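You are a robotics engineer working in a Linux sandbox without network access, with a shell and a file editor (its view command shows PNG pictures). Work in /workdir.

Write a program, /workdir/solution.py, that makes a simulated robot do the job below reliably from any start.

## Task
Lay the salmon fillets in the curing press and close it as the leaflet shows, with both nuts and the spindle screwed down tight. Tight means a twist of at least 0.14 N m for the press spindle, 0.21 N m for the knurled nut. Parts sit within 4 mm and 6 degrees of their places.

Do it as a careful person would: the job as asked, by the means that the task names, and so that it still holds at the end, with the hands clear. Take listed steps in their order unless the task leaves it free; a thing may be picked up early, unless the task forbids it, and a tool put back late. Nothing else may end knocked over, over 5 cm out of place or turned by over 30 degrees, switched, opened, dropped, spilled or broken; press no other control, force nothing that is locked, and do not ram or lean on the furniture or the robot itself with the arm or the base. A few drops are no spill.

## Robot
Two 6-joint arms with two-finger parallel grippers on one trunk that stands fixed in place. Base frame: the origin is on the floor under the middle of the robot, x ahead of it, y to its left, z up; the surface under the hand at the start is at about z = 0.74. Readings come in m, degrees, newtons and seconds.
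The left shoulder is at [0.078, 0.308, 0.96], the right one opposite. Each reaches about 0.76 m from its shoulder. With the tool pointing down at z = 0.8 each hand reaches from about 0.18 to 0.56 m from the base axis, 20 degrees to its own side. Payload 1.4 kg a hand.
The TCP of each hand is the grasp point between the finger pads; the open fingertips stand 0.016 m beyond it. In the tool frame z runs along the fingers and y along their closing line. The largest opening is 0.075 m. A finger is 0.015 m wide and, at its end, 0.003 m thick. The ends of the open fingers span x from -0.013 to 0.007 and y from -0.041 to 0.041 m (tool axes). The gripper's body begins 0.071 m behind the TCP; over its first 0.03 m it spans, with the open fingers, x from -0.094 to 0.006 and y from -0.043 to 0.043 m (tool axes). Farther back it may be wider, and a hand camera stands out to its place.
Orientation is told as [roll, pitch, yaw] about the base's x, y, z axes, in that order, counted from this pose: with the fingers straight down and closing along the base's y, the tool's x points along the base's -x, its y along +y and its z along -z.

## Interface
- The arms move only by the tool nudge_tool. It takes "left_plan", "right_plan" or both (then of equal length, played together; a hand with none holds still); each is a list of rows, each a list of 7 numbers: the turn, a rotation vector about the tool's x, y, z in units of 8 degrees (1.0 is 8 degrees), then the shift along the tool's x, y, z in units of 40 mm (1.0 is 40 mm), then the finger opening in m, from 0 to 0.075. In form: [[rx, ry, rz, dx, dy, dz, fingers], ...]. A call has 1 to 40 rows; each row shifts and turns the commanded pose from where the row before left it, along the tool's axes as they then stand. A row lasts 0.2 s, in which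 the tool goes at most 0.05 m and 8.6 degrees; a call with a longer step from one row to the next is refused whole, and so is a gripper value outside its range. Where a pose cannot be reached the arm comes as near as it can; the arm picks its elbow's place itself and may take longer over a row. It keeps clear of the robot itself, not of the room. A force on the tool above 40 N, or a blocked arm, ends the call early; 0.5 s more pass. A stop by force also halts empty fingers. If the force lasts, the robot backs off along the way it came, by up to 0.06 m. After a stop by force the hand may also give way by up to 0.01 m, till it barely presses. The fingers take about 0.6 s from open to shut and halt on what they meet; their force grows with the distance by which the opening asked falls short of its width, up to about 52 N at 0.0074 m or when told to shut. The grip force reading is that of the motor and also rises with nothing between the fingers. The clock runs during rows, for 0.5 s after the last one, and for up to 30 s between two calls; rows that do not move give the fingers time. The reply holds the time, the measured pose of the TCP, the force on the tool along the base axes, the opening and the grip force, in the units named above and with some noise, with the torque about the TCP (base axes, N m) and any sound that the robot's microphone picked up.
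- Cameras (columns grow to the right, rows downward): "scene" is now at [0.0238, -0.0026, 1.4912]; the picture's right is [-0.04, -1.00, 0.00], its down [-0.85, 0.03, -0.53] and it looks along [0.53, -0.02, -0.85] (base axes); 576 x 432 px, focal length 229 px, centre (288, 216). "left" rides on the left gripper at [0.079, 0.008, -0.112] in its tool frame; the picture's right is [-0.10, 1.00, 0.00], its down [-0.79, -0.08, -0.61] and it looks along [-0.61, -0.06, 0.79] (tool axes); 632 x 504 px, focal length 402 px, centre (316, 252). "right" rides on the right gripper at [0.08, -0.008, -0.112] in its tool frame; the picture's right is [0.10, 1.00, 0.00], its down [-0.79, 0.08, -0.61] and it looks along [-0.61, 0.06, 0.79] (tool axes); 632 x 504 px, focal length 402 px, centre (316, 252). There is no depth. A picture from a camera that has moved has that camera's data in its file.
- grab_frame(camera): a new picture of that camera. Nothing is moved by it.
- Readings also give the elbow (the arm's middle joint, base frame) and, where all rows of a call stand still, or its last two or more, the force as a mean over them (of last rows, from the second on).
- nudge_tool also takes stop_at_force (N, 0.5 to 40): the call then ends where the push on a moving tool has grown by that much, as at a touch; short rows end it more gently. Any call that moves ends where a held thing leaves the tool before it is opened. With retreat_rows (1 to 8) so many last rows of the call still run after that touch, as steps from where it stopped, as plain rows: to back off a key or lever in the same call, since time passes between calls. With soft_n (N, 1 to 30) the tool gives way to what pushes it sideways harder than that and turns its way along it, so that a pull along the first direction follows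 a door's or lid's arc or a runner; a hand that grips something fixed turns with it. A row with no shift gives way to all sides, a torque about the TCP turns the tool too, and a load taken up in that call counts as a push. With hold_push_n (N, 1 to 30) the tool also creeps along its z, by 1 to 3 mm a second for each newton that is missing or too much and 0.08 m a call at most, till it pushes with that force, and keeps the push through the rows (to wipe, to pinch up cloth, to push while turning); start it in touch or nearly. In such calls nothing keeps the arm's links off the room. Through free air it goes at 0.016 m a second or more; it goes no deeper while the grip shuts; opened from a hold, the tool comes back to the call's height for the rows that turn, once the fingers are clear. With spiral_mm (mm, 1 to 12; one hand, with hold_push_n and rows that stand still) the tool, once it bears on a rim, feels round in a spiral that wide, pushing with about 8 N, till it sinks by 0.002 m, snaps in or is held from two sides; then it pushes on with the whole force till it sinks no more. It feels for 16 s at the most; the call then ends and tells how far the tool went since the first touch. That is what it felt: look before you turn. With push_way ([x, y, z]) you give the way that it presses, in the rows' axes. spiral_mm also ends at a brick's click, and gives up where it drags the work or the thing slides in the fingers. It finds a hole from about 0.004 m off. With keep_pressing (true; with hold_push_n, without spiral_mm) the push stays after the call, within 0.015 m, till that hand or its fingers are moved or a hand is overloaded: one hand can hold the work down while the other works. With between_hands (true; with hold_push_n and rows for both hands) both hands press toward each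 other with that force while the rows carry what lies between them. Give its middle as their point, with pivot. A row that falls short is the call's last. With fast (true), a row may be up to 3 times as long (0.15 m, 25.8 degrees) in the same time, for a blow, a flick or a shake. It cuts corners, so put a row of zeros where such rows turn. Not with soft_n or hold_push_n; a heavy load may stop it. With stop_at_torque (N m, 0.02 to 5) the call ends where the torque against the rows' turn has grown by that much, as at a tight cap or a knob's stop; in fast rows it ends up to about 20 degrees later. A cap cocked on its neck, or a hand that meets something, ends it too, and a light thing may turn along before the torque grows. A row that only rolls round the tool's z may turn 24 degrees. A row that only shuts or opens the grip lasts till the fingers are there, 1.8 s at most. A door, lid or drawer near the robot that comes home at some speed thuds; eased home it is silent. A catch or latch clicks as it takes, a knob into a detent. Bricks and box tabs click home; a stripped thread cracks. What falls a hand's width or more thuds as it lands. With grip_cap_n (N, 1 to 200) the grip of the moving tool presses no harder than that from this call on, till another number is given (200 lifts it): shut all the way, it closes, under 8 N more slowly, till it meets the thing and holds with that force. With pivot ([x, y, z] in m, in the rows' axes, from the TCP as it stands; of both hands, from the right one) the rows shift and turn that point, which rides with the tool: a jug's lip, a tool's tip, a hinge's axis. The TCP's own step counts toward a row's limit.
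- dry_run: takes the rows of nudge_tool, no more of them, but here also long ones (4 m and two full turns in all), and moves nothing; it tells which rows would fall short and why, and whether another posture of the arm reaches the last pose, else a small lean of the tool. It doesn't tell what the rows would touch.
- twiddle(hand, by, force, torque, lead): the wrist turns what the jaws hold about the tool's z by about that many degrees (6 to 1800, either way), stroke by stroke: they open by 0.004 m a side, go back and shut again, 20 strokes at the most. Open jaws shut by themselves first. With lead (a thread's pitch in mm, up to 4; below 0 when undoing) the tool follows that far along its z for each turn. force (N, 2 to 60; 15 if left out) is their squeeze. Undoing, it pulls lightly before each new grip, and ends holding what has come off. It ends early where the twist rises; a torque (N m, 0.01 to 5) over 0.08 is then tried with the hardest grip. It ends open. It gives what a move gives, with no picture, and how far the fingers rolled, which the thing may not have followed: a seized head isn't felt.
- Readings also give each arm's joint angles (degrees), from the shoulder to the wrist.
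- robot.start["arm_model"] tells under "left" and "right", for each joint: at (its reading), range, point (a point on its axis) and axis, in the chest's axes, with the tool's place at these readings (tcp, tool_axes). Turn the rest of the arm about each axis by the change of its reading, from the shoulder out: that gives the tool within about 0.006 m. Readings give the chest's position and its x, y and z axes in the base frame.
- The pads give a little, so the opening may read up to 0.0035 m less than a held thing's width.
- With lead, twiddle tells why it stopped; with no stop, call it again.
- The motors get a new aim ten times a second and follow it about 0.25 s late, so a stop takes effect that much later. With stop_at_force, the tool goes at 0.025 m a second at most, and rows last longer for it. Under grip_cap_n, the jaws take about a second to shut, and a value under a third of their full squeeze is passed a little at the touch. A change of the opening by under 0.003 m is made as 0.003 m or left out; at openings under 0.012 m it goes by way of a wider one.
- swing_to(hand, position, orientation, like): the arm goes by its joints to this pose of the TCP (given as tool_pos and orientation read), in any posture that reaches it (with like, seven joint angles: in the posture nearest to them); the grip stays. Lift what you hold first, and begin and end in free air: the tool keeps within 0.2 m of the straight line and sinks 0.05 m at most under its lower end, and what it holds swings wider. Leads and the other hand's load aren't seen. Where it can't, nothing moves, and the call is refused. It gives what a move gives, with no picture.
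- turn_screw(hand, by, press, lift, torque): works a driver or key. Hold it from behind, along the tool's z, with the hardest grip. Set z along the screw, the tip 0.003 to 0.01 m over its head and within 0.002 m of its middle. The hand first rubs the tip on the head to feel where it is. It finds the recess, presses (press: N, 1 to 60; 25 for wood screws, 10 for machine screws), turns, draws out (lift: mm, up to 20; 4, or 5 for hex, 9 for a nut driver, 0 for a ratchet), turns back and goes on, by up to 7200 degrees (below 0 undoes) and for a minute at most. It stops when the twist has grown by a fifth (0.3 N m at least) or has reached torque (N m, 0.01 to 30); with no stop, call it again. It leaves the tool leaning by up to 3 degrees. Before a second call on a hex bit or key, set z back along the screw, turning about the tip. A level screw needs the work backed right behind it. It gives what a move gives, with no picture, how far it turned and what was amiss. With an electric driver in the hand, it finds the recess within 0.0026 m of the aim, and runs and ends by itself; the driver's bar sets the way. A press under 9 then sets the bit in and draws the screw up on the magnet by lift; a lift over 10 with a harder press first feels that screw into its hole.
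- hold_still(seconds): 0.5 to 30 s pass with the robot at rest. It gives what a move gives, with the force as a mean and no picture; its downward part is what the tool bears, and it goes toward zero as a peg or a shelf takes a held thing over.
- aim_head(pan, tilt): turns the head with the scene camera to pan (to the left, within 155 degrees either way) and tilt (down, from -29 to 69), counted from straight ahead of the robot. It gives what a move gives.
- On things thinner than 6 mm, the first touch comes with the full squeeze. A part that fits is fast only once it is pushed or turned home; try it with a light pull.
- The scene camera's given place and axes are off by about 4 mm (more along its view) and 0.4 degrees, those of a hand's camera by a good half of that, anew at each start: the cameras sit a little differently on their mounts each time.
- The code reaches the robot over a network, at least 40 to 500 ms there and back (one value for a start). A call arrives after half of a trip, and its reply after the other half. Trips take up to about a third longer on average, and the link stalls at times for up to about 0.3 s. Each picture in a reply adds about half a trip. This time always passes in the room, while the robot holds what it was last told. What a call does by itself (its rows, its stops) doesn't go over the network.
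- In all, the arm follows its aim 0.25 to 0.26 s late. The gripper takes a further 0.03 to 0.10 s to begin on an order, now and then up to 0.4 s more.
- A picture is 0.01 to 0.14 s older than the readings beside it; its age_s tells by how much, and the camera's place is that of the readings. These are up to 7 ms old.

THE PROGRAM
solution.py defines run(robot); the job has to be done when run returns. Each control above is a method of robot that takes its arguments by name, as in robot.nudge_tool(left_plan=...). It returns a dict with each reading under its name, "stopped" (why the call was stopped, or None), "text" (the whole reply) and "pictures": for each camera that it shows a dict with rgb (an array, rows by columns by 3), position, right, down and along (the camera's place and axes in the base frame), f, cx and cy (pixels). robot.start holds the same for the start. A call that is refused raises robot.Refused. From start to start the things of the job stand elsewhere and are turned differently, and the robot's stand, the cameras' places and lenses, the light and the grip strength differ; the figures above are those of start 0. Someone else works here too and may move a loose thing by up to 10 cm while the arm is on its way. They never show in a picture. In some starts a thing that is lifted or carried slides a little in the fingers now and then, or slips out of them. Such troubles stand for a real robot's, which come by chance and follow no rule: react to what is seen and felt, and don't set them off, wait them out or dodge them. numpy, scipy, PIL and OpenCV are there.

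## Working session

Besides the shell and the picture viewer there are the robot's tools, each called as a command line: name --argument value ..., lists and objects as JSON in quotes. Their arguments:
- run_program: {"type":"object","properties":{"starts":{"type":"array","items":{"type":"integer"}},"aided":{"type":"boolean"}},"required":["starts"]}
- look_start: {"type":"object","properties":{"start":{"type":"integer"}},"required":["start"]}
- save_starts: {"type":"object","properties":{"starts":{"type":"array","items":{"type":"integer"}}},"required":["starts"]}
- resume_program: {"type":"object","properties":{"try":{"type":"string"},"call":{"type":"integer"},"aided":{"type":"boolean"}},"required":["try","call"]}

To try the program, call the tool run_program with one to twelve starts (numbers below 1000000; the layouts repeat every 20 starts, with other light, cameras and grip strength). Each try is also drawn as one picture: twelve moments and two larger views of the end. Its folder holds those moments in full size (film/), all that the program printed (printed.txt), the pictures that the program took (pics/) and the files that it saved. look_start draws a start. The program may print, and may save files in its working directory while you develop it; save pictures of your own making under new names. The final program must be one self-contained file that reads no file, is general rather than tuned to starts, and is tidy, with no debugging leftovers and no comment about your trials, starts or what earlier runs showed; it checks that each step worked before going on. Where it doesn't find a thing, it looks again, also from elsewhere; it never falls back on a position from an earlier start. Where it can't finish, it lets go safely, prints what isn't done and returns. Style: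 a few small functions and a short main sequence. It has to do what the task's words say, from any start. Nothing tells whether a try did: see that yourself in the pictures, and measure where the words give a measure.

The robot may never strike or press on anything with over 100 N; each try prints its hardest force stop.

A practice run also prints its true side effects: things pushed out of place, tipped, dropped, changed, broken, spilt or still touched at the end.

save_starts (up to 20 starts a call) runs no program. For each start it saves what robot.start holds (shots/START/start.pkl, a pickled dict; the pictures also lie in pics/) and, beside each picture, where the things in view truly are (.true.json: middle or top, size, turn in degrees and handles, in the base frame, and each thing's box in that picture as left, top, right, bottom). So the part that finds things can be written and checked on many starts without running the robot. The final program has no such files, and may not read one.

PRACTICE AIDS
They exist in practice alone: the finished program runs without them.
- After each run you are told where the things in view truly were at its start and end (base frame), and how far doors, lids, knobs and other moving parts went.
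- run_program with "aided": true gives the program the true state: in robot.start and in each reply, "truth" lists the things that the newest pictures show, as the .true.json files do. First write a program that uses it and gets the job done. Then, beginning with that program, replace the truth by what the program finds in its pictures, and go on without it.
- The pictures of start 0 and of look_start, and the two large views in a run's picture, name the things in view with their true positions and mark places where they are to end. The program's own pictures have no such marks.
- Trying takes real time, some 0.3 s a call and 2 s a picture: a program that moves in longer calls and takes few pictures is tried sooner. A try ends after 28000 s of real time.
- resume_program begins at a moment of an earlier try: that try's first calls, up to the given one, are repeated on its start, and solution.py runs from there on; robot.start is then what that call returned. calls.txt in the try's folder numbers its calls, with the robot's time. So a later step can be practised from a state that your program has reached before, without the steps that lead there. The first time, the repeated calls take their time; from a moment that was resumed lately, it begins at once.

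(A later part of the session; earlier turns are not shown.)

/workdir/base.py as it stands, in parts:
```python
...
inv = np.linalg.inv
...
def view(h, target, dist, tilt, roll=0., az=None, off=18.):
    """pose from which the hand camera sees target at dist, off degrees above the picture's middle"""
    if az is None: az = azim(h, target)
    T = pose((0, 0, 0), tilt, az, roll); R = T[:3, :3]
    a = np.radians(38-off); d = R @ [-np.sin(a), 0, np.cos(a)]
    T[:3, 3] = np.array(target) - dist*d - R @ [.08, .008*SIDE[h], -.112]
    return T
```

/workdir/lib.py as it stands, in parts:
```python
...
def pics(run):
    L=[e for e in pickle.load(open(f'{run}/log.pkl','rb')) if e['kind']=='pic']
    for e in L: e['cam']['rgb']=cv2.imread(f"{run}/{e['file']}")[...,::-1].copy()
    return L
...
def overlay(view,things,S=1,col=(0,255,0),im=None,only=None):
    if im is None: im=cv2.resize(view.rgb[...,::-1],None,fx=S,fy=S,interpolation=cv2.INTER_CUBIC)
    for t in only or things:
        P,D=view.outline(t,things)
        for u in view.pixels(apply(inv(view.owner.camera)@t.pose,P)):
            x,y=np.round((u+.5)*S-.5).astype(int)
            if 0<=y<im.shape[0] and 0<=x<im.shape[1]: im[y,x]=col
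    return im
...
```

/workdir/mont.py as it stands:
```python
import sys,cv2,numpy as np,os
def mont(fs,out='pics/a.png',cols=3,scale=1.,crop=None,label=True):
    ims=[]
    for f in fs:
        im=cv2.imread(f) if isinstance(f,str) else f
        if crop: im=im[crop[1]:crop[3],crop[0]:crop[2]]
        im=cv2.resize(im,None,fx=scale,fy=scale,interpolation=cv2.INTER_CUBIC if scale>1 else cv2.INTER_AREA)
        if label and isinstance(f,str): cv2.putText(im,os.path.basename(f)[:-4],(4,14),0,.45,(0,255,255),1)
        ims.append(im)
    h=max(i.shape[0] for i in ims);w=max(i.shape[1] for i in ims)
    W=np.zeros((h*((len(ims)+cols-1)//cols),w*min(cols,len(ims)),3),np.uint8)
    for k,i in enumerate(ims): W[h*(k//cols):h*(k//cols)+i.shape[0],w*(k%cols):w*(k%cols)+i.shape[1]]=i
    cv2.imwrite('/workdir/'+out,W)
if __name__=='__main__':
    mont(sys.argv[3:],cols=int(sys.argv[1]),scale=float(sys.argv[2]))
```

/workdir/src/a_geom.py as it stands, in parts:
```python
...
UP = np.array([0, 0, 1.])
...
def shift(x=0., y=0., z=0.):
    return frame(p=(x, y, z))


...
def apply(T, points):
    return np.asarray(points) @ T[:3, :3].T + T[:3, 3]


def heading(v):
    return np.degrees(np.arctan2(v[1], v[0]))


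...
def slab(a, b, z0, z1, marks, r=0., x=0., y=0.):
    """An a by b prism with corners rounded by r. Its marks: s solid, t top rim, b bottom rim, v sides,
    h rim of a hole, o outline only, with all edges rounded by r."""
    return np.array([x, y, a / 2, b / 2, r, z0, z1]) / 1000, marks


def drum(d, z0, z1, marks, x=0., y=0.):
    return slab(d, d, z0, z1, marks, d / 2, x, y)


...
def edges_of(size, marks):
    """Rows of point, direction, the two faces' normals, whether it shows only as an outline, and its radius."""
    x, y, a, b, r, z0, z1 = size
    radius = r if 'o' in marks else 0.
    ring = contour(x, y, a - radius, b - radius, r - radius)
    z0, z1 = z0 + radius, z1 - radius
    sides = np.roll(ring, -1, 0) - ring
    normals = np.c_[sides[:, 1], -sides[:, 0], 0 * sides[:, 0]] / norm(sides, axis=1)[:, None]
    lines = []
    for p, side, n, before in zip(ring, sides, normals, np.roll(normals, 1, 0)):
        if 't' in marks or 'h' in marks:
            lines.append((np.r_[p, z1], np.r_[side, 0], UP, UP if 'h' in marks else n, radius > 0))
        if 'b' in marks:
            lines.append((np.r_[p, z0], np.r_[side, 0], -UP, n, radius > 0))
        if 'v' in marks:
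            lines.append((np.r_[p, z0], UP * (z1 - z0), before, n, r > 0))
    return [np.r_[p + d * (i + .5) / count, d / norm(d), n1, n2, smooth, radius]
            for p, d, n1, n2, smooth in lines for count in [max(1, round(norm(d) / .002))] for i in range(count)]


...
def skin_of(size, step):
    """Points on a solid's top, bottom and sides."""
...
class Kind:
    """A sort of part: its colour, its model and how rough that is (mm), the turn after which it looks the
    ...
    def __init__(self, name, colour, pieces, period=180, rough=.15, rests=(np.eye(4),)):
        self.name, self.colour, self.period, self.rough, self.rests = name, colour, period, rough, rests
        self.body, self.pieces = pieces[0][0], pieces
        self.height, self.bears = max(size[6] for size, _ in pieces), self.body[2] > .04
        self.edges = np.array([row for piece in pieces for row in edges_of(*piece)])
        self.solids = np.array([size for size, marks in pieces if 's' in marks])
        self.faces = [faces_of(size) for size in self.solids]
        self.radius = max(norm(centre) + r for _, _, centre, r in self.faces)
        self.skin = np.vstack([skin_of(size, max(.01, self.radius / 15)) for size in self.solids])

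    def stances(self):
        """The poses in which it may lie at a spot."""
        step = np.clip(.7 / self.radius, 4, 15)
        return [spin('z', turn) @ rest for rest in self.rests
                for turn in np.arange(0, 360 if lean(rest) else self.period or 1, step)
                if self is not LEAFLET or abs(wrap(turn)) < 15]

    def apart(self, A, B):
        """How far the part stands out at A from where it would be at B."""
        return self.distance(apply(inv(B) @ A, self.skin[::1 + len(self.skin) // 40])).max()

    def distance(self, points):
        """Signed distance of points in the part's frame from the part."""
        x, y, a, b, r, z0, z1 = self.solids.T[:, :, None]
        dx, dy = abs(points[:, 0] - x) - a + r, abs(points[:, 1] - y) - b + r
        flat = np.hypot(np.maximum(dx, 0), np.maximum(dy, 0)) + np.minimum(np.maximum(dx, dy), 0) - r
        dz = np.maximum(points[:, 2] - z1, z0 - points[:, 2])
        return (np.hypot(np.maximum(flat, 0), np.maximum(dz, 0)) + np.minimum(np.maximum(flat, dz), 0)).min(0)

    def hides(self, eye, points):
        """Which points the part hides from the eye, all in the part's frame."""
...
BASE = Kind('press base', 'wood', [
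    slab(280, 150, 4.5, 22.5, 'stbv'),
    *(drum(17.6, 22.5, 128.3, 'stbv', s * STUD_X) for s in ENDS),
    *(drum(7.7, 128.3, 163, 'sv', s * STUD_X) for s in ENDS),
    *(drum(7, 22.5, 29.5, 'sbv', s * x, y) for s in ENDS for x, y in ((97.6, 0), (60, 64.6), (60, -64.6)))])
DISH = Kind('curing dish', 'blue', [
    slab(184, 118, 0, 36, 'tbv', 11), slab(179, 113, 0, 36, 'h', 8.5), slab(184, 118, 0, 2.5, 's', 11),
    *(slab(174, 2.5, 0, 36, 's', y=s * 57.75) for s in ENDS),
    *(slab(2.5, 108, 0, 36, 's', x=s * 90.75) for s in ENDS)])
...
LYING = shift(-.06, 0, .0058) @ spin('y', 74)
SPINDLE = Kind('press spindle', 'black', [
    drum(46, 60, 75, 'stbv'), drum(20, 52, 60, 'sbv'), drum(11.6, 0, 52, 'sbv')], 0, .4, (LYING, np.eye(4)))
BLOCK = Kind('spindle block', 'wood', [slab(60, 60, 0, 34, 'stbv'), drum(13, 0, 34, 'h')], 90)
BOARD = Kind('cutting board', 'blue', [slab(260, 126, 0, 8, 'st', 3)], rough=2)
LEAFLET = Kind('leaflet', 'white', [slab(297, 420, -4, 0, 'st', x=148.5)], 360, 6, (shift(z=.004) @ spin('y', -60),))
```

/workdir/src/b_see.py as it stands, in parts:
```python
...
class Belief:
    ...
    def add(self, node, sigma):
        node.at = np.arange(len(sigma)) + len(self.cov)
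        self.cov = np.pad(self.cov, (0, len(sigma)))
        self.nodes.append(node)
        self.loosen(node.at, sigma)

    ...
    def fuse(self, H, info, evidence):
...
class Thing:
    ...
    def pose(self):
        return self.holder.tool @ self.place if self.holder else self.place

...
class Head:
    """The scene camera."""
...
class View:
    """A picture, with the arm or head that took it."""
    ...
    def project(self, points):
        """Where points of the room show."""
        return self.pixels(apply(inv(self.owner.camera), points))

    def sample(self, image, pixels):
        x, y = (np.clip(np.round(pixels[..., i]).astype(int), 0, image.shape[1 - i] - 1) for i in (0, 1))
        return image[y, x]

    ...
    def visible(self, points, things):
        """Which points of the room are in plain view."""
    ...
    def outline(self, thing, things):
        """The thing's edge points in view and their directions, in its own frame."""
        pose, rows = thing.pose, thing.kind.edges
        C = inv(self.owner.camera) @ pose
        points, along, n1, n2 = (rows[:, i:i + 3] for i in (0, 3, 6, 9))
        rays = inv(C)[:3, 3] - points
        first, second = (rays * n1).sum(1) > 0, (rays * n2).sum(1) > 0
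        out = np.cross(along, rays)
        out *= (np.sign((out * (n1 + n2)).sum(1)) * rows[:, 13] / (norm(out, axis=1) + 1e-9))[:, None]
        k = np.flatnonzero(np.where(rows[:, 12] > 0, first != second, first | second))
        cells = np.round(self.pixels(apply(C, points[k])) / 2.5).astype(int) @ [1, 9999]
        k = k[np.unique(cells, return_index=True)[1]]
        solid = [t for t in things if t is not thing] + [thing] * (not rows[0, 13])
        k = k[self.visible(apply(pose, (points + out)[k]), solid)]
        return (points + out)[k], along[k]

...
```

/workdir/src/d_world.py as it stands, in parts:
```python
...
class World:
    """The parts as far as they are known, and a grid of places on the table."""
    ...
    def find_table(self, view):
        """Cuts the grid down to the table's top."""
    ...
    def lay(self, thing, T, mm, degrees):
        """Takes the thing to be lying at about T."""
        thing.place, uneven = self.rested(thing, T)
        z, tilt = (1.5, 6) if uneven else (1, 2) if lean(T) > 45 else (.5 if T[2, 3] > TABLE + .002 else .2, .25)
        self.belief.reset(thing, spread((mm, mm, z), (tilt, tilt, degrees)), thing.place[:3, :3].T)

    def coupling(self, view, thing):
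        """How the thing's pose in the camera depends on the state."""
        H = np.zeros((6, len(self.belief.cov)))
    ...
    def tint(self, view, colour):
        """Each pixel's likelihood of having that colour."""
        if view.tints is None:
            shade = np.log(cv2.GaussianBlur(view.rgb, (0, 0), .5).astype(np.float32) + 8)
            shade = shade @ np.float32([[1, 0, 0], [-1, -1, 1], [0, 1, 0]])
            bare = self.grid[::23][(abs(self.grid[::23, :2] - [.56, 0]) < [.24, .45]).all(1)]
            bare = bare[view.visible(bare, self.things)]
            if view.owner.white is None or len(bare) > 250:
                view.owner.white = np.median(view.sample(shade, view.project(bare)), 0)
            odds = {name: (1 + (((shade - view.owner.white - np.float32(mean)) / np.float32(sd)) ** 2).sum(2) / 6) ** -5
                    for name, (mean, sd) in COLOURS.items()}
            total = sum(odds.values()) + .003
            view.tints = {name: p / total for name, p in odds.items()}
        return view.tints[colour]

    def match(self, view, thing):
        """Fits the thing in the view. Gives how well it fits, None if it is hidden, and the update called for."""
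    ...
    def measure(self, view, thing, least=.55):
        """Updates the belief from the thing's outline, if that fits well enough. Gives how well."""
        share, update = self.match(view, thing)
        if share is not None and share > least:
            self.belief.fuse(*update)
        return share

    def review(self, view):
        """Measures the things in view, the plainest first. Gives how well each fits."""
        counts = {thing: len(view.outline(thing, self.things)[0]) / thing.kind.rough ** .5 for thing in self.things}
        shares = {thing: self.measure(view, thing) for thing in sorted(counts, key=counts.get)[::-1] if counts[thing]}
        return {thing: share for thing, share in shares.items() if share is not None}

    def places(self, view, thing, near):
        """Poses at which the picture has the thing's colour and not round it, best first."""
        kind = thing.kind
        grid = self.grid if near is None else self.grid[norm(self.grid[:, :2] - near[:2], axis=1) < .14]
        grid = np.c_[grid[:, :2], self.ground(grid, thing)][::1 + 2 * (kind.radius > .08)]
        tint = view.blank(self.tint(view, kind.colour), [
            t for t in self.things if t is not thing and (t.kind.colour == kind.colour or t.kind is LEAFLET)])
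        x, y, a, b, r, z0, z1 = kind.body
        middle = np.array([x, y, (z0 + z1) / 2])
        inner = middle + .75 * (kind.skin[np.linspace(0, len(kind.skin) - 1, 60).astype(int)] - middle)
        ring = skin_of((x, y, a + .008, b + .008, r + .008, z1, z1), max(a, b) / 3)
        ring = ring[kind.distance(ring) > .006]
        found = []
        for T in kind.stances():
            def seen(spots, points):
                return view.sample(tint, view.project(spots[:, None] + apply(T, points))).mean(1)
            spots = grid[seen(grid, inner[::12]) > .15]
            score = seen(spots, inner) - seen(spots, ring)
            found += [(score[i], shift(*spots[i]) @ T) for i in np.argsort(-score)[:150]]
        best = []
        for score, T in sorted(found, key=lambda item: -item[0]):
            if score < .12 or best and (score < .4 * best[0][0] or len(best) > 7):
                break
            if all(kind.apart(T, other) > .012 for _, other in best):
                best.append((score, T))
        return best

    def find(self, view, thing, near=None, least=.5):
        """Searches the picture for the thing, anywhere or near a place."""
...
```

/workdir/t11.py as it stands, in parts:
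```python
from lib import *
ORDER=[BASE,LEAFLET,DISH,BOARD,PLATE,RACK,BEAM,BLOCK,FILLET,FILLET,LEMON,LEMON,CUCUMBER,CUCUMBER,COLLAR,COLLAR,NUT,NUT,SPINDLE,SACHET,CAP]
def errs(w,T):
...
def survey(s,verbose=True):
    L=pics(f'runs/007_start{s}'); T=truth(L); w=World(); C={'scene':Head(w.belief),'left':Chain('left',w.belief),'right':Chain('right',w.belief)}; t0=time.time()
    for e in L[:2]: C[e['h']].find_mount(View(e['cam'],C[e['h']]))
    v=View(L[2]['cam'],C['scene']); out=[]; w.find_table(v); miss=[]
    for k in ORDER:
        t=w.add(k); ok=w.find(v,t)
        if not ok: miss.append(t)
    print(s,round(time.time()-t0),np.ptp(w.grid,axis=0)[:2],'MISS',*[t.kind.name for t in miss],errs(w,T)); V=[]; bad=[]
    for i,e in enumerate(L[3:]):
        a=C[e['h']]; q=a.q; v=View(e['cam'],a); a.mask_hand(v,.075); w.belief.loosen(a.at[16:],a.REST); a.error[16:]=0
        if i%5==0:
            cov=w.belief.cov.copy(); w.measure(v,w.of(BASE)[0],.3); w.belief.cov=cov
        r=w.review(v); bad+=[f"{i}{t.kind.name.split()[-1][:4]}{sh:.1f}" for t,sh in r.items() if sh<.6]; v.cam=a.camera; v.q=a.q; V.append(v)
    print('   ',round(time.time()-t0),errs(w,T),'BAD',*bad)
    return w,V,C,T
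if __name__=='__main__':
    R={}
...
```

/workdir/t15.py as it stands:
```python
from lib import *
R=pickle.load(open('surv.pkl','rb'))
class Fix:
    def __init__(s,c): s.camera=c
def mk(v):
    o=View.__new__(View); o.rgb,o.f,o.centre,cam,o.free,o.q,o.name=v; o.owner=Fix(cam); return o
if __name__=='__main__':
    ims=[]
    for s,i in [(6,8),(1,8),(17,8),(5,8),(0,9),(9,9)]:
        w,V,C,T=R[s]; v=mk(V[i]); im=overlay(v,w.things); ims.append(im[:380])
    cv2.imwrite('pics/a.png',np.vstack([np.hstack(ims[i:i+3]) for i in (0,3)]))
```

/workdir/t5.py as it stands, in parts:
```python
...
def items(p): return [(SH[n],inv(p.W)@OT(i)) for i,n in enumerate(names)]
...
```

View /workdir/pics/a.png

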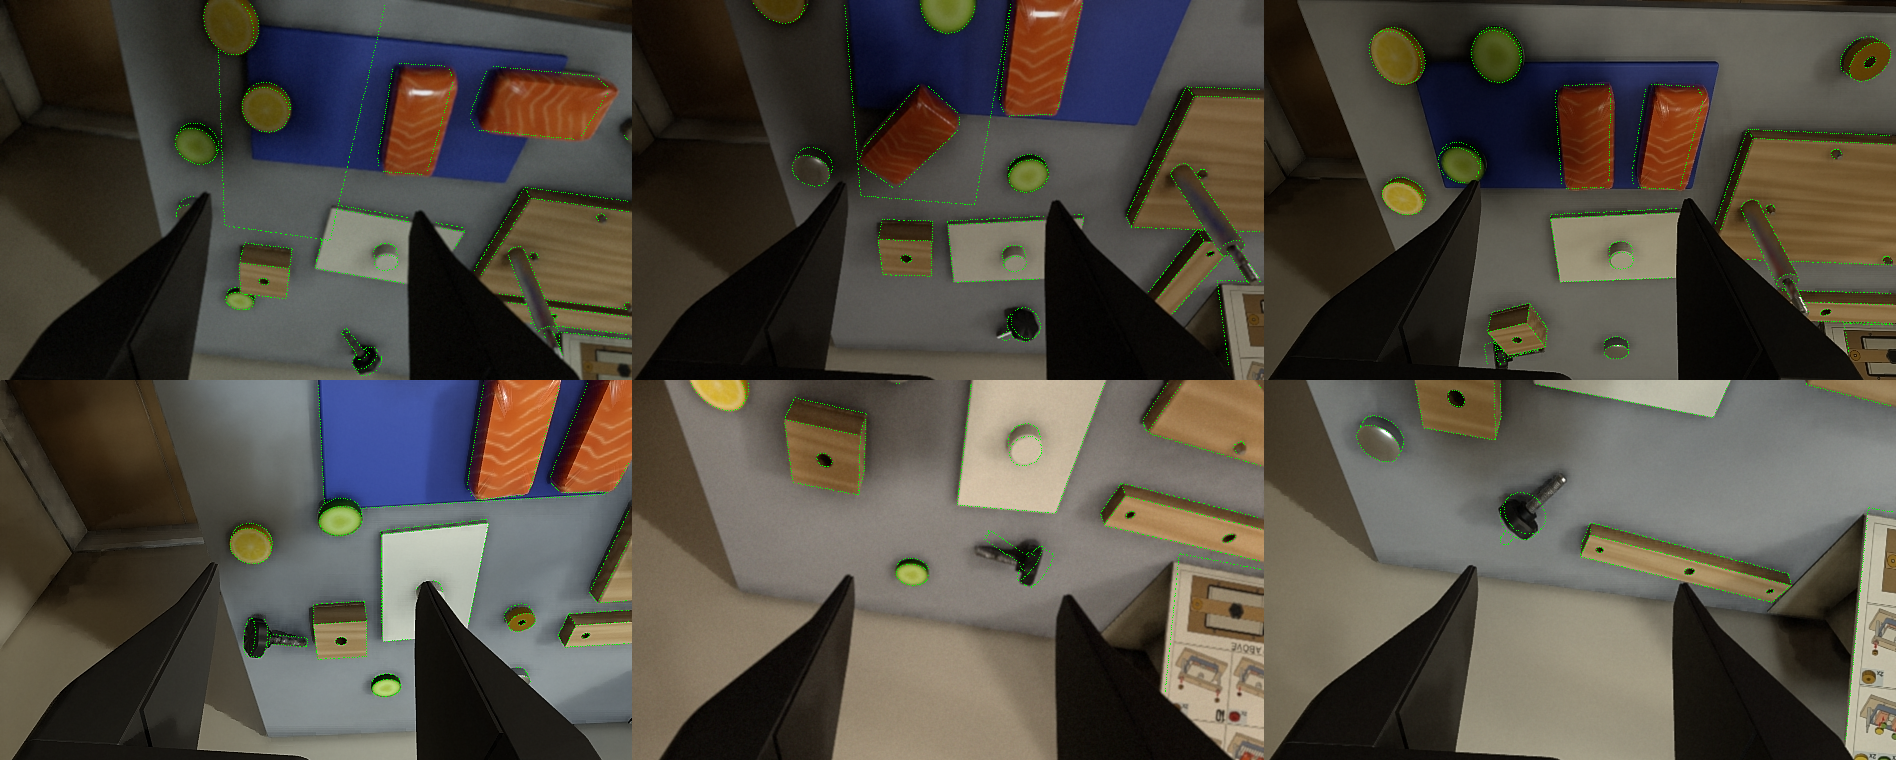

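```bash
cd /workdir && python3 - <<'E'
s=open('src/a_geom.py').read()
s=s.replace("h rim of a hole, o outline only, with all edges rounded by r.","h rim of a hole, o only the outline shows, r all edges are rounded by r.")
s=s.replace("radius = r if 'o' in marks else 0.","radius = r if 'r' in marks else 0.")
s=s.replace("UP if 'h' in marks else n, radius > 0))","UP if 'h' in marks else n, 'o' in marks))").replace("-UP, n, radius > 0))","-UP, n, 'o' in marks))")
s=s.replace("'stbvo'","'stbvor'")
s=s.replace("""SPINDLE = Kind('press spindle', 'black', [
    drum(46, 60, 75, 'stbv'), drum(20, 52, 60, 'sbv'), drum(11.6, 0, 52, 'sbv')]""","""SPINDLE = Kind('press spindle', 'black steel', [
    drum(46, 61, 74, 'stbvo'), drum(20, 52, 61, 'sbvo'), drum(11.6, 0, 52, 'sbvo')]""")
s=s.replace("Kind('cutting board', 'blue',","Kind('cutting board', 'blue salmon yellow green',")
s=s.replace("""        self.skin = np""","""        self.core = np.vstack([skin_of(size * [1, 1, .7, .7, .7, 1, 1], self.radius / 8) for size in self.solids])
        self.skin = np""")
open('src/a_geom.py','w').write(s)
s=open('src/d_world.py').read()
s=s.replace("        return view.tints[colour]","        return sum(view.tints[name] for name in colour.split())")
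s=s.replace("""        middle = np.array([x, y, (z0 + z1) / 2])
        inner = middle + .75 * (kind.skin[np.linspace(0, len(kind.skin) - 1, 60).astype(int)] - middle)
""","""        inner = np.random.default_rng(0).permutation(kind.core)[:80]
""").replace("inner[::12]","inner[:6]")
s=s.replace("(t.kind.colour == kind.colour or t.kind is LEAFLET)","(t.kind.colour in kind.colour or t.kind is LEAFLET)")
s=s.replace('''    def review(self, view):
        """Measures the things in view, the plainest first. Gives how well each fits."""
        counts = {thing: len(view.outline(thing, self.things)[0]) / thing.kind.rough ** .5 for thing in self.things}
        shares = {thing: self.measure(view, thing) for thing in sorted(counts, key=counts.get)[::-1] if counts[thing]}
        return {thing: share for thing, share in shares.items() if share is not None}
''','''    def review(self, view):
        """Measures the things in view, the plainest first. Gives how well each fits."""
        counts = {thing: len(view.outline(thing, self.things)[0]) / thing.kind.rough ** .5 for thing in self.things}
        shares = {thing: self.measure(view, thing) for thing in sorted(counts, key=counts.get)[::-1] if counts[thing]}
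        return {thing: share for thing, share in shares.items() if share is not None}
''')
open('src/d_world.py','w').write(s)
s=open('t11.py').read()
s=s.replace("r=w.review(v); bad","r=w.review(v)\n        for t,sh in r.items():\n            if sh<.65 and t.kind.radius<.08 and w.find(v,t,t.pose[:3,3],sh+.1): bad.append('REFOUND')\n        bad")
s=s.replace("ORDER=[BASE,LEAFLET,DISH,BOARD,","ORDER=[BASE,LEAFLET,DISH,BOARD,")
open('t11.py','w').write(s)
E
export OMP_NUM_THREADS=1 OPENBLAS_NUM_THREADS=1; python3 t11.py | cut -c1-330
```

```text
0 9 [0.576 1.044] MISS gauge [ -8. -16.   4.] med 3.0 dish[-2.  4. -0.] rack[-0.  3. -0.] slice[-2. -6. -0.] slice[ 1. -6. -0.] slice[-1. -4. -0.] nut[-0.  3.  0.] spindle[-166. -161.   -0.] sachet[1. 4. 0.] cap[352. 341.  -1.]
    13 gauge [-10. -15.   3.] med 1.2 spindle[-166. -160.   -0.] cap[352. 340.  -1.] BAD 0spin0.5 1cap0.3 2spin0.4 5cap0.4 REFOUND 7fill0.6 7cap0.4 7spin0.2 REFOUND 8fill0.5 8spin0.4 9spin0.2
1 9 [0.572 1.04 ] MISS gauge [-4. -9.  1.] med 2.3 slice[-1. -3. -0.] collar[0. 4. 0.] spindle[ 4. -1. -1.] cap[-0. -3. -1.]
    14 gauge [-3. -9.  2.] med 1.3 fillet[ 3.  1. -2.] BAD 0fill0.6 REFOUND 2leaf0.2 REFOUND 5spin0.4 REFOUND 6sach0.5 REFOUNDTraceback (most recent call last):
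  File "/workdir/t11.py", line 32, in <module>
    w,V,C,T=survey(s); R[s]=(w,[(v.rgb,v.f,v.centre,v.cam,v.free,v.q,v.owner.name) for v in V],C,T)
            ~~~~~~^^^
  File "/workdir/t11.py", line 18, in survey
    print(s,round(time.time()-t0),np.ptp(w.grid,axis=0)[:2],'MISS',*[t.kind.name for t in miss],errs(w,T)); V=[]; bad=[]
                                                                                                ~~~~^^^^^
  File "/workdir/t11.py", line 8, in errs
    good=[x for x in D if norm(x[2])<.03]; A=np.vstack([[[1,0,-c[1]],[0,1,c[0]]] for t,c,d in good]); b=np.concatenate([d[:2] for t,c,d in good]); p=np.linalg.lstsq(A,b,rcond=None)[0]
                                             ~~~~~~~~~^^^^^^^^^^^^^^^^^^^^^^^^^^^^^^^^^^^^^^^^^^^^^^
    return _nx.concatenate(arrs, 0, dtype=dtype, casting=casting)
           ~~~~~~~~~~~~~~~^^^^^^^^^^^^^^^^^^^^^^^^^^^^^^^^^^^^^^^
ValueError: need at least one array to concatenate
```

```bash
cd /workdir && python3 - <<'E'
s=open('src/a_geom.py').read()
s=s.replace("'black steel'","'black'")
i=s.index("    def apart(self"); j=s.index("    def distance(self")
s=s[:i]+s[j:]
open('src/a_geom.py','w').write(s)
s=open('src/d_world.py').read()
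i=s.index("        found = []\n"); 
s=s[:i]+'''        found, stances = [], kind.stances()
        for T in stances:
            def seen(spots, points):
                return view.sample(tint, view.project(spots[:, None] + apply(T, points))).mean(1)
            spots = grid[seen(grid, inner[:6]) > .15]
            score = seen(spots, inner) - seen(spots, ring)
            for _ in range(1 + 6 // len(stances)):
                if score.max(initial=0) > .12:
                    spot = spots[score.argmax()]
                    found.append((score.max(), shift(*spot) @ T))
                    score[norm(spots - spot, axis=1) < .012] = 0
        found.sort(key=lambda item: -item[0])
        return [item for item in found if item[0] > .5 * found[0][0]][:26 if kind is SPINDLE else 7]

    def find(self, view, thing, near=None, least=.5):
        """Searches the picture for the thing, anywhere or near a place."""
        before, trials = (thing.place, self.belief.cov.copy()), []
        for score, T in self.places(view, thing, near):
            self.lay(thing, T, 4, 5)
            share, update = self.match(view, thing)
            if share and share > least and score + 1.5 * share > 1.3:
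                trials.append((score + 1.5 * share, T, update))
        if not trials:
            thing.place, self.belief.cov = before
            return False
        _, T, update = max(trials, key=lambda trial: trial[0])
        self.lay(thing, T, 30, 10)
        self.belief.fuse(*update)
        self.things += [thing] * (thing not in self.things)
        return True
'''
open('src/d_world.py','w').write(s)
E
export OMP_NUM_THREADS=1 OPENBLAS_NUM_THREADS=1; python3 t11.py | cut -c1-300
```

```text
0 7 [0.576 1.044] MISS gauge [-3. -5.  1.] med 1.3 sachet[-2.  4.  0.]
    11 gauge [-3. -2.  0.] med 1.1  BAD REFOUND REFOUND 8fill0.6
1 8 [0.572 1.04 ] MISS gauge [ 0. -2. -0.] med 1.5 sachet[-2.  4.  0.]
    12 gauge [2. 3. 1.] med 1.0  BAD REFOUND 0fill0.5 2sach0.6 5spin0.5 REFOUND
2 8 [0.596 1.048] MISS curing dish gauge [ -3. -14.   5.] med 2.0 fillet[ 2. -1. -8.] slice[ 3. -2. -8.] slice[ 2. -3. -8.] spindle[ 47. -49. -21.] sachet[0. 6. 0.]
    11 gauge [ 4. -7. -2.] med 1.4 fillet[ 1. -2. -8.] slice[ 3.  0. -8.] slice[ 2. -2. -8.] spindle[ 49. -43. -19.] BAD REFOUND 2slic0.5 2boar0.1 2spin0.2 2nut0.5 5boar0.6 6boar0.3 7boar0.2 REFOUND REFOUND 8slic0.4 8slic0.5 8spin0.6 9spin0.5
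5 8 [0.576 1.036] MISS gauge [ 3. -4.  2.] med 1.1 slice[ 3. -2. -2.] sachet[2. 4. 0.]
    12 gauge [ 4. -1.  2.] med 1.2  BAD REFOUND REFOUND
6 7 [0.568 1.028] MISS gauge [ -9. -10.   7.] med 1.3 
    10 gauge [-9. -5.  1.] med 0.8  BAD
9 8 [0.572 1.044] MISS gauge [-2. -2.  2.] med 1.0 collar[-2. -2.  0.] sachet[2. 5. 0.]
    11 gauge [-2. -1.  1.] med 1.2  BAD 0coll0.6 REFOUND
12 8 [0.58  1.044] MISS gauge [-2. -8.  6.] med 1.1 
    10 gauge [-1. -5.  1.] med 1.0  BAD
13 8 [0.576 1.04 ] MISS gauge [-7. -3. -9.] med 1.1 sachet[3. 3. 0.]
    10 gauge [-4. -1. -9.] med 1.0  BAD 0coll0.5 6nut0.4 8spin0.6
14 7 [0.588 1.048] MISS gauge [ 5. -9.  1.] med 1.7 collar[-2. -4.  0.] nut[ 308. -163.   -0.] spindle[38.  2.  0.] sachet[2. 4. 0.]
    10 gauge [ 6. -5. -2.] med 1.0 nut[ 308. -163.    0.] spindle[37.  3.  0.] BAD 0fill0.6 8spin0.4 9spin0.4
17 8 [0.592 1.048] MISS gauge [-1. -8.  8.] med 2.5 rack[-2.  2.  0.] collar[-1.  3.  0.] nut[ -23. -126.   -0.] nut[-2.  3. -0.] spindle[  8. -20.  -0.] sachet[-2.  4.  0.]
    10 gauge [ 1. -1. -1.] med 2.0 nut[ -22. -127.    0.] spindle[ -2. -17.  -1.] BAD 0spin0.3 1spin0.3 9spin0.6
```

```bash
cd /workdir && cat > t16.py <<'E'
from t15 import *
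ims=[]
def crop(v,w,t,S=4,r=50,p=None):
    u=v.project(apply(t.pose,[0,0,t.kind.height/2]) if p is None else np.array(p)); im=overlay(v,w.things,S); im=np.pad(im,((r*S,r*S),(r*S,r*S),(0,0)))
    x,y=(u*S).astype(int); return im[y:y+2*r*S,x:x+2*r*S]
for s in (2,14,17,1):
    w,V,C,T=R[s]; t=w.of(SPINDLE)[0]; L=pics(f'runs/007_start{s}'); v=View(L[2]['cam'],C['scene'])
    ims.append(np.hstack([crop(v,w,t,8,25),crop(mk(V[8]),w,t),crop(mk(V[9]),w,t),crop(v,w,t,4,50,[.38,.24,.76])]))
cv2.imwrite('pics/a.png',np.vstack(ims))
E
python3 t16.py
```

```text
(no output)
```

View /workdir/pics/a.png

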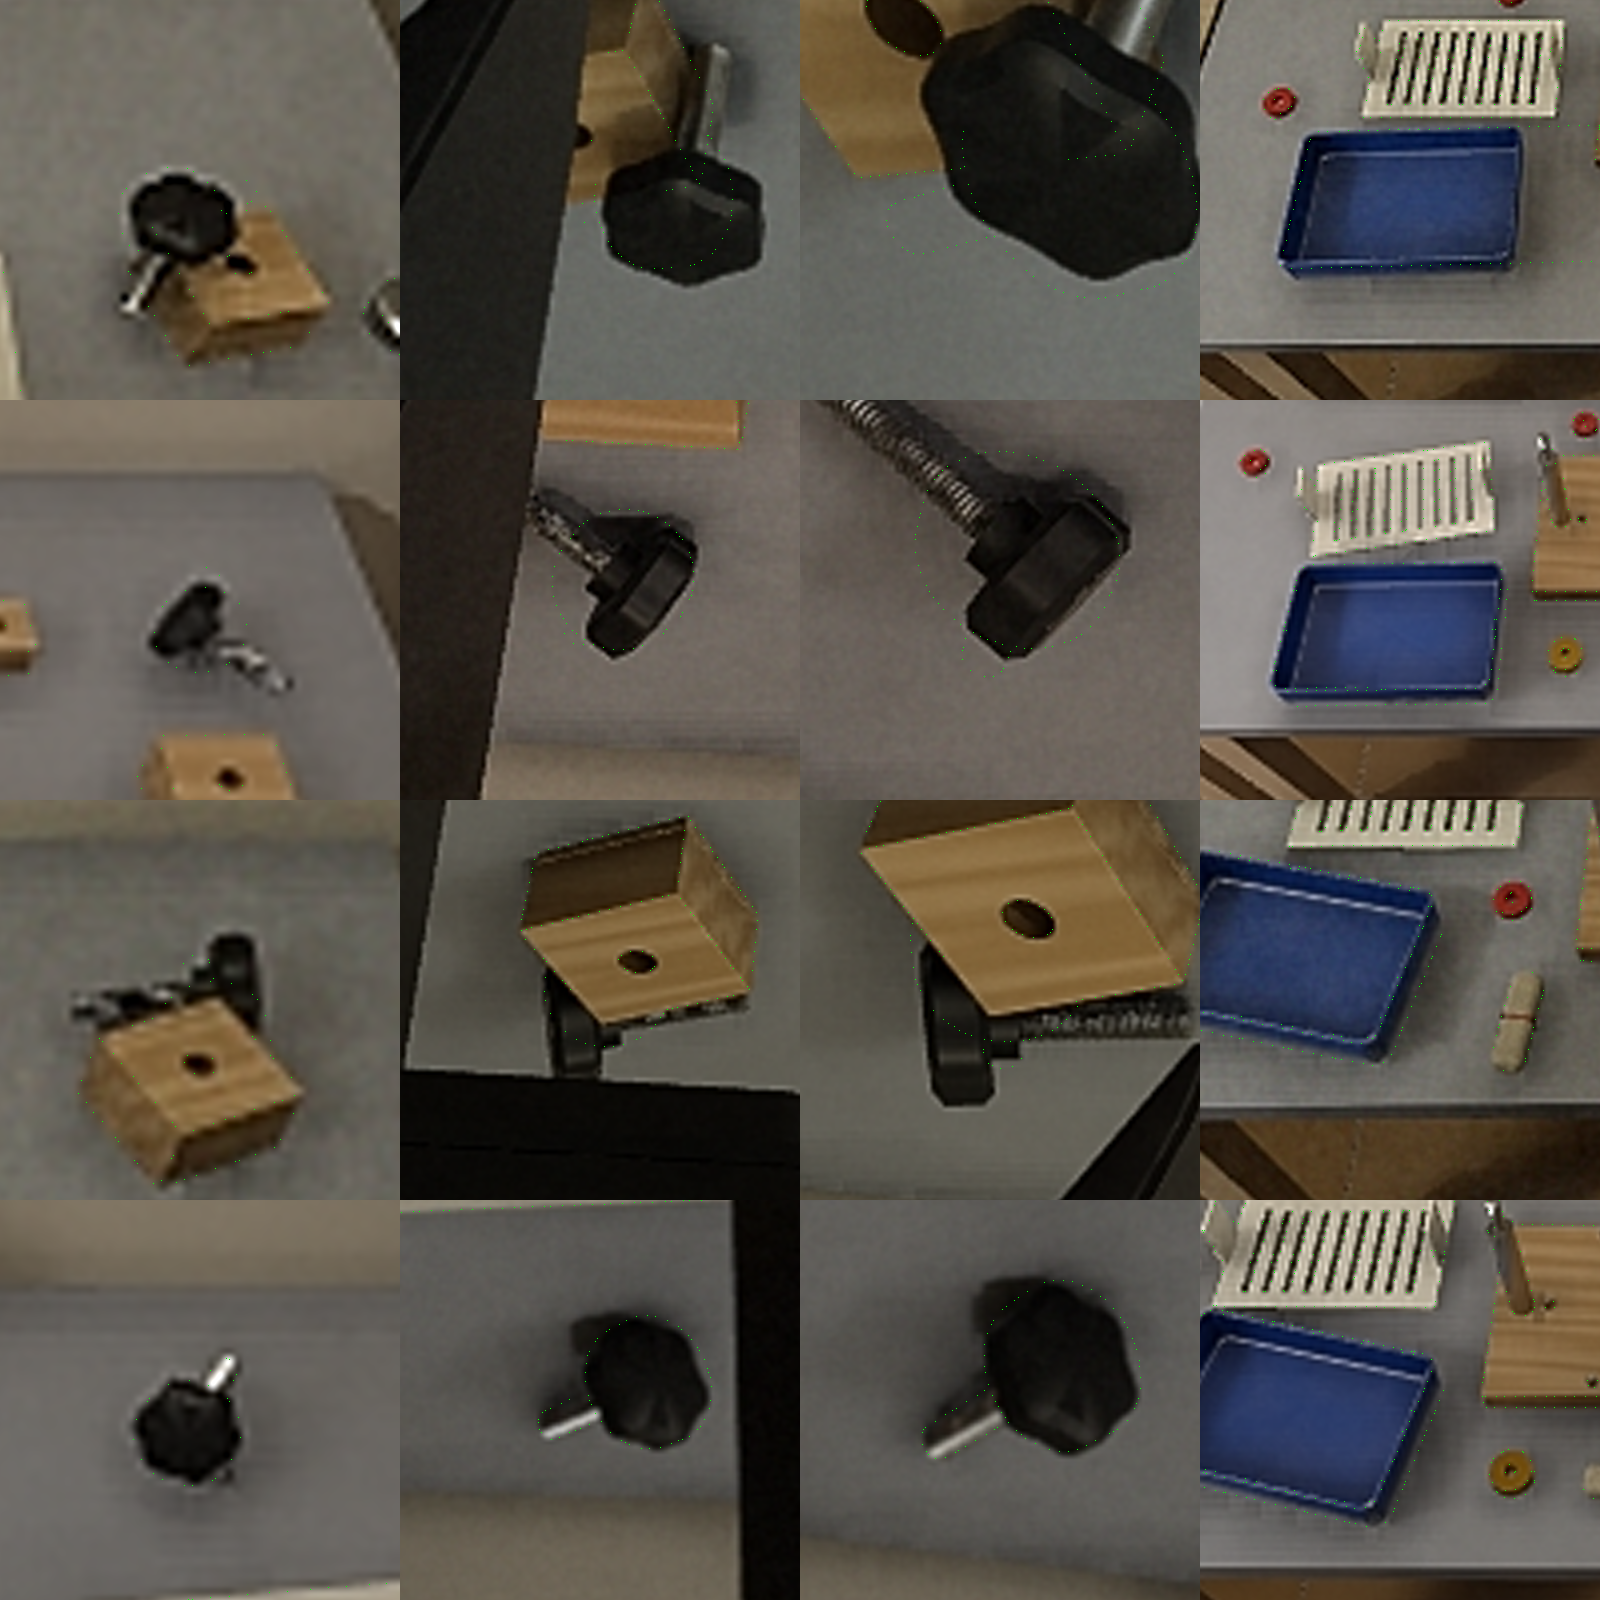

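```bash
cd /workdir && python3 - <<'E'
s=open('src/a_geom.py').read()
s=s.replace("h rim of a hole, o only the outline shows, r all edges are rounded by r.","h rim of a hole, o only the outline shows, r all edges are rounded by r, k six lobes.")
s=s.replace("""    z0, z1 = z0 + radius, z1 - radius
""","""    if 'k' in marks:
        ring *= 1 + .07 * np.cos(6 * np.arctan2(ring[:, 1:], ring[:, :1]))
    z0, z1 = z0 + radius, z1 - radius
""")
s=s.replace("""drum(46, 61, 74, 'stbvo'), drum(20, 52, 61, 'sbvo'), drum(11.6, 0, 52, 'sbvo')], 0, .4, (LYING, np.eye(4)))""",
"""drum(45, 61, 74, 'stbvok'), drum(20, 52, 61, 'sbvo'), drum(11.6, 0, 52, 'sbvo')], 60, .4, (LYING, np.eye(4)))""")
open('src/a_geom.py','w').write(s)
s=open('src/b_see.py').read()
s=s.replace("""        out *= (np.sign((out * (n1 + n2)).sum(1)) * rows[:, 13] / (norm(out, axis=1) + 1e-9))[:, None]
""","""        out *= (np.sign((out * (n1 + n2)).sum(1)) / (norm(out, axis=1) + 1e-9))[:, None]
        points = points + out * rows[:, 13:]
""")
s=s.replace("""        solid = [t for t in things if t is not thing] + [thing] * (not rows[0, 13])
        k = k[self.visible(apply(pose, (points + out)[k]), solid)]
        return (points + out)[k], along[k]""","""        if rows[0, 12]:
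            k = k[~thing.kind.hides(inv(C)[:3, 3], (points + .0025 * out - rays)[k])]
        k = k[self.visible(apply(pose, points[k]), [t for t in things if t is not thing or not rows[0, 12]])]
        return points[k], along[k]""")
open('src/b_see.py','w').write(s)
s=open('src/d_world.py').read()
s=s.replace("""thing.place[:3, :3].T)
""","""thing.place[:3, :3].T)
        if thing.kind is SPINDLE:
            self.belief.cov[thing.at[5], thing.at[5]] = .1
""")
s=s.replace("""            if share and share > least and score + 1.5 * share > 1.3:
                trials.append((score + 1.5 * share, T, update))""","""            if share and share > least and score + 1.5 * share > 1.2:
                trials.append(((score + 1.5 * share - 1) * len(view.outline(thing, self.things)[0]) ** .5, T, update))""")
s=s.replace("least=.5):","least=.4):")
open('src/d_world.py','w').write(s)
s=open('t11.py').read()
s=s.replace("DISH,BOARD","BOARD,DISH")
open('t11.py','w').write(s)
E
export OMP_NUM_THREADS=1 OPENBLAS_NUM_THREADS=1; python3 t11.py | cut -c1-300
```

```text
0 7 [0.576 1.044] MISS salmon fillet salmon fillet juniper sachet gauge [-3. -5.  1.] med 1.4 spindle[10.  2. -0.]
    10 gauge [-1. -2.  2.] med 1.4 spindle[10. -0. -1.] BAD 1spin0.6 5spin0.5 7spin0.5 8spin0.6 9spin0.5
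1 8 [0.572 1.04 ] MISS salmon fillet salmon fillet juniper sachet gauge [1. 0. 1.] med 2.0 dish[-3. -3.  8.] slice[ 1. -2. -6.] slice[ 2. -4. -8.] collar[1. 3. 0.]
    10 gauge [-1.  1. -1.] med 2.0 dish[-2. -0.  7.] slice[-1. -8. -6.] slice[ 2.  0. -8.] collar[1. 3. 0.] BAD REFOUND 0slic0.4 0slic0.2 1boar0.3 REFOUND 2slic0.3 3dish0.6 3boar0.5 5dish0.3 5boar0.4 6dish0.3 6boar0.4 REFOUND 8slic0.2
2 7 [0.596 1.048] MISS curing dish salmon fillet salmon fillet juniper sachet gauge [ -3. -16.   6.] med 1.8 slice[ 2. -2. -8.] slice[ 2. -3. -8.]
    10 gauge [-2. -7. -1.] med 1.2 slice[ 3.  1. -8.] slice[ 2. -2. -8.] BAD 0spin0.5 REFOUND 2slic0.5 2boar0.2 3boar0.4 6boar0.4 7boar0.3 REFOUND REFOUND 8slic0.3 8slic0.4
5 8 [0.576 1.036] MISS salmon fillet salmon fillet juniper sachet gauge [ 2. -5.  4.] med 1.3 dish[-3. -5.  8.] slice[ 1. -2. -7.] slice[-1. -1. -6.]
    10 gauge [ 3. -5.  3.] med 1.5 dish[-3. -2.  7.] slice[ 1. -3. -7.] slice[-1.  0. -6.] collar[2. 3. 0.] BAD 0slic0.2 3boar0.6 REFOUND 8slic0.5
6 7 [0.568 1.028] MISS salmon fillet salmon fillet juniper sachet gauge [-7. -7.  8.] med 1.6 dish[-4. -2.  8.] slice[ 3. -4. -8.] slice[ 0. -2. -5.]
    10 gauge [-3. -6.  4.] med 1.4 dish[-4. -1.  6.] slice[ 3. -1. -8.] slice[-0. -1. -5.] BAD 1boar0.3 REFOUND 2slic0.4 3boar0.4 5dish0.3 5boar0.4 6dish0.3 6boar0.5 7boar0.1 REFOUND 8slic0.4
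9 8 [0.572 1.044] MISS salmon fillet salmon fillet juniper sachet gauge [-1. -5.  6.] med 2.2 dish[-2. -1.  8.] slice[ 2. -2. -8.] slice[ 2. -3. -8.] spindle[-23.   5.  21.]
    11 gauge [-2. -4.  3.] med 2.1 dish[-4. -1.  7.] slice[ 2.  1. -8.] slice[ 4. -1. -8.] spindle[-12.   4.  21.] BAD 0coll0.6 0spin0.6 1boar0.4 REFOUND 2slic0.4 3dish0.6 3boar0.4 5dish0.4 5boar0.6 6dish0.5 REFOUND REFOUND 8slic0.3 8spin0.3 8slic0.3 9spin0.4
12 7 [0.58  1.044] MISS salmon fillet salmon fillet juniper sachet gauge [-3. -6. 10.] med 2.8 dish[-2. -3.  8.] slice[ 2. -2. -8.] slice[ 3. -1. -8.] collar[-262. -490.    1.] spindle[ 38. -39.  -0.] cap[-4.  2. -1.]
    11 gauge [-3. -8.  7.] med 2.9 dish[-3.  1.  6.] rack[2. 3. 0.] slice[ -2. -15.  -8.] slice[ 4.  5. -8.] collar[-199. -515.    1.] spindle[ 42. -42.  -1.] BAD 0slic0.3 1boar0.5 REFOUND REFOUND REFOUND 2coll0.4 2slic0.5 2slic0.2 3boar0.3 5dish0.3 6dish0.3 REFOUND 7slic0.4 REFOUND 8coll0.3 8slic0.
13 8 [0.576 1.04 ] MISS salmon fillet salmon fillet juniper sachet gauge [-7. -7. -8.] med 1.2 dish[  18. -596.    8.]
    10 gauge [ -6.  -5. -12.] med 1.1 dish[  17. -597.    8.] BAD 0dish0.4 2dish0.2 6nut0.4 7dish0.1 8dish0.5
14 7 [0.588 1.048] MISS salmon fillet salmon fillet juniper sachet gauge [  2. -11.   6.] med 3.1 base[ 1.  3. -1.] dish[-2. -3.  8.] slice[ 1. -1. -7.] slice[ 3. -2. -8.] slice[ 3. -3. -8.] collar[ 1. -3.  0.] nut[-2.  2.  8.] nut[ 307. -163.   -0.] spindle[-3.  0.  0.]
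    10 gauge [ 1. -5.  4.] med 4.0 dish[-1. -1.  7.] rack[2. 4. 0.] slice[ -7. -23.  -7.] slice[ 2. -1. -8.] slice[ 3.  1. -8.] collar[3. 4. 0.] nut[1. 4. 1.] nut[ 308. -161.    0.] BAD REFOUND REFOUND 2dish0.2 2slic0.3 2boar0.1 2slic0.4 2spin0.2 REFOUND 3dish0.4 5boar0.5 6dish0.5 6boar0.4 REFOUND R
17 8 [0.592 1.048] MISS salmon fillet salmon fillet juniper sachet gauge [ -5. -12.  14.] med 2.6 dish[-3. -1.  8.] slice[-1. -4. -5.] slice[ 0. -1. -6.] slice[ 4. -4. -8.] nut[ 1.  4. -0.] nut[ -22. -124.   -0.]
    11 gauge [-2. -5.  5.] med 2.2 dish[-3. -1.  7.] slice[-1. -2. -5.] slice[-0. -1. -6.] slice[ 3. -3. -8.] nut[ -23. -126.    0.] BAD REFOUND REFOUND 0slic0.2 0slic0.2 REFOUND 2slic0.4 2slic0.5 REFOUND REFOUND REFOUND 3rack0.6 3base0.6 3coll0.3 3coll0.4 3boar0.1 3nut0.2 REFOUND 4coll0.3 REFOUND R
```

```bash
cd /workdir && python3 - <<'E'
s=open('src/a_geom.py').read()
s=s.replace("[1, 1, .7, .7, .7, 1, 1]","[1, 1, .8, .8, .8, 1, 1]")
open('src/a_geom.py','w').write(s)
s=open('src/b_see.py').read()
s=s.replace("        if rows[0, 12]:\n","        if thing.kind is SPINDLE:\n")
open('src/b_see.py','w').write(s)
s=open('t11.py').read()
s=s.replace("BOARD,DISH","DISH,BOARD")
open('t11.py','w').write(s)
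E
export OMP_NUM_THREADS=1 OPENBLAS_NUM_THREADS=1; python3 t11.py | cut -c1-260; cat > t17.py <<'E'
from lib import *
for s in (2,12,13):
    L=pics(f'runs/007_start{s}'); w=World(); h=Head(w.belief); v=View(L[2]['cam'],h); w.find_table(v); w.find(v,w.add(BASE))
    t=w.add(DISH)
    for sc,T in w.places(v,t,None):
        w.lay(t,T,4,5); print(s,round(sc,2),T[:3,3],round(heading(T[:3,0])),round(w.match(v,t)[0],2))
E
python3 t17.py
```

```text
0 7 [0.576 1.044] MISS gauge [-3. -4.  2.] med 1.4 spindle[ 5. -1. -0.] sachet[-2.  4.  0.]
    11 gauge [ 0. -0.  6.] med 1.1 spindle[ 3. -2. -2.] BAD REFOUND 7fill0.6 REFOUND 8fill0.6 9spin0.6
1 7 [0.572 1.04 ] MISS gauge [ 3. -5. -1.] med 1.4 beam[10. -0. -0.] sachet[-3. -0.  0.]
    11 gauge [ 1. -3. -2.] med 0.9  BAD 2sach0.6
2 7 [0.596 1.048] MISS curing dish gauge [ -1. -12.   2.] med 1.2 
    10 gauge [ 5. -7. -4.] med 0.9  BAD
5 8 [0.576 1.036] MISS gauge [ 5. -7.  4.] med 1.1 
    10 gauge [ 4. -3.  1.] med 1.1  BAD
6 7 [0.568 1.028] MISS gauge [-10. -11.   6.] med 1.2 collar[-2. -3.  0.]
    10 gauge [-7. -6. -0.] med 0.9  BAD
9 7 [0.572 1.044] MISS gauge [-2. -4.  2.] med 0.9 spindle[-24.   3.  21.]
    10 gauge [-3. -1.  1.] med 1.1 spindle[-13.  11.  21.] BAD 0coll0.6 0spin0.5 8spin0.3 9spin0.4
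12 7 [0.58  1.044] MISS collar gauge [-2. -7.  5.] med 3.6 dish[ -14. -623.    0.] fillet[ 4. -1. -7.] fillet[ 2. -2. -5.] slice[ 3. -1. -7.] slice[ 2. -1. -6.] collar[-1. -3.  0.] spindle[-2.  4.  0.] sachet[-2.  3.  0.] cap[-2.  2. -1.]
    12 gauge [-3. -7.  5.] med 1.9 dish[ -16. -626.    0.] fillet[ 0.  2. -7.] fillet[ 1.  1. -5.] slice[ 4.  3. -8.] slice[ 0. -4. -4.] BAD REFOUND 0dish0.3 0fill0.6 REFOUND REFOUND REFOUND 2dish0.3 2slic0.5 2fill0.3 3boar0.3 6boar0.5 6sach0.6 REFOUND 7slic0.
13 8 [0.576 1.04 ] MISS curing dish gauge [-6. -3. -8.] med 1.0 sachet[2. 2. 0.]
    11 gauge [ -3.  -1. -10.] med 1.0  BAD 0coll0.6 6nut0.5
14 7 [0.588 1.048] MISS gauge [ 6. -7.  2.] med 1.6 collar[-2. -4.  0.] collar[-3. -0.  0.] nut[ 307. -163.   -0.] sachet[5. 4. 0.]
    10 gauge [ 6. -5. -1.] med 1.1 nut[ 308. -163.    0.] BAD 2dish0.4 2spin0.2 3dish0.6 3coll0.6
17 7 [0.592 1.048] MISS gauge [-2. -7.  7.] med 1.6 slice[-2. -3. -1.] nut[ -22. -127.   -0.] sachet[1. 4. 0.]
    10 gauge [ 2. -5.  3.] med 1.3 nut[ -22. -127.    0.] BAD REFOUND
2 0.28 [ 0.364 -0.424  0.74 ] 52 0.33
2 0.27 [ 0.372 -0.436  0.74 ] 47 0.34
2 0.27 [ 0.376 -0.424  0.74 ] 173 0.54
2 0.26 [ 0.372 -0.424  0.74 ] 169 0.58
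2 0.26 [ 0.364 -0.46   0.74 ] 80 0.47
2 0.25 [ 0.36 -0.46  0.74] 75 0.38
2 0.24 [ 0.372 -0.424  0.74 ] 178 0.56
12 0.26 [ 0.42  -0.392  0.74 ] 112 0.35
12 0.25 [ 0.428 -0.38   0.74 ] 126 0.31
12 0.24 [0.416 0.316 0.74 ] 80 0.86
12 0.24 [ 0.416 -0.404  0.74 ] 98 0.46
12 0.24 [ 0.424 -0.392  0.74 ] 117 0.39
12 0.23 [ 0.428 -0.38   0.74 ] 122 0.36
12 0.23 [0.456 0.352 0.74 ] 178 0.64
13 0.25 [ 0.388 -0.292  0.74 ] 47 0.31
13 0.25 [ 0.384 -0.344  0.74 ] 89 0.33
13 0.25 [ 0.388 -0.304  0.74 ] 178 0.24
13 0.24 [ 0.384 -0.344  0.74 ] 80 0.31
13 0.24 [ 0.388 -0.316  0.74 ] 173 0.43
13 0.24 [ 0.388 -0.304  0.74 ] 84 0.52
13 0.23 [ 0.388 -0.304  0.74 ] 61 0.34
```

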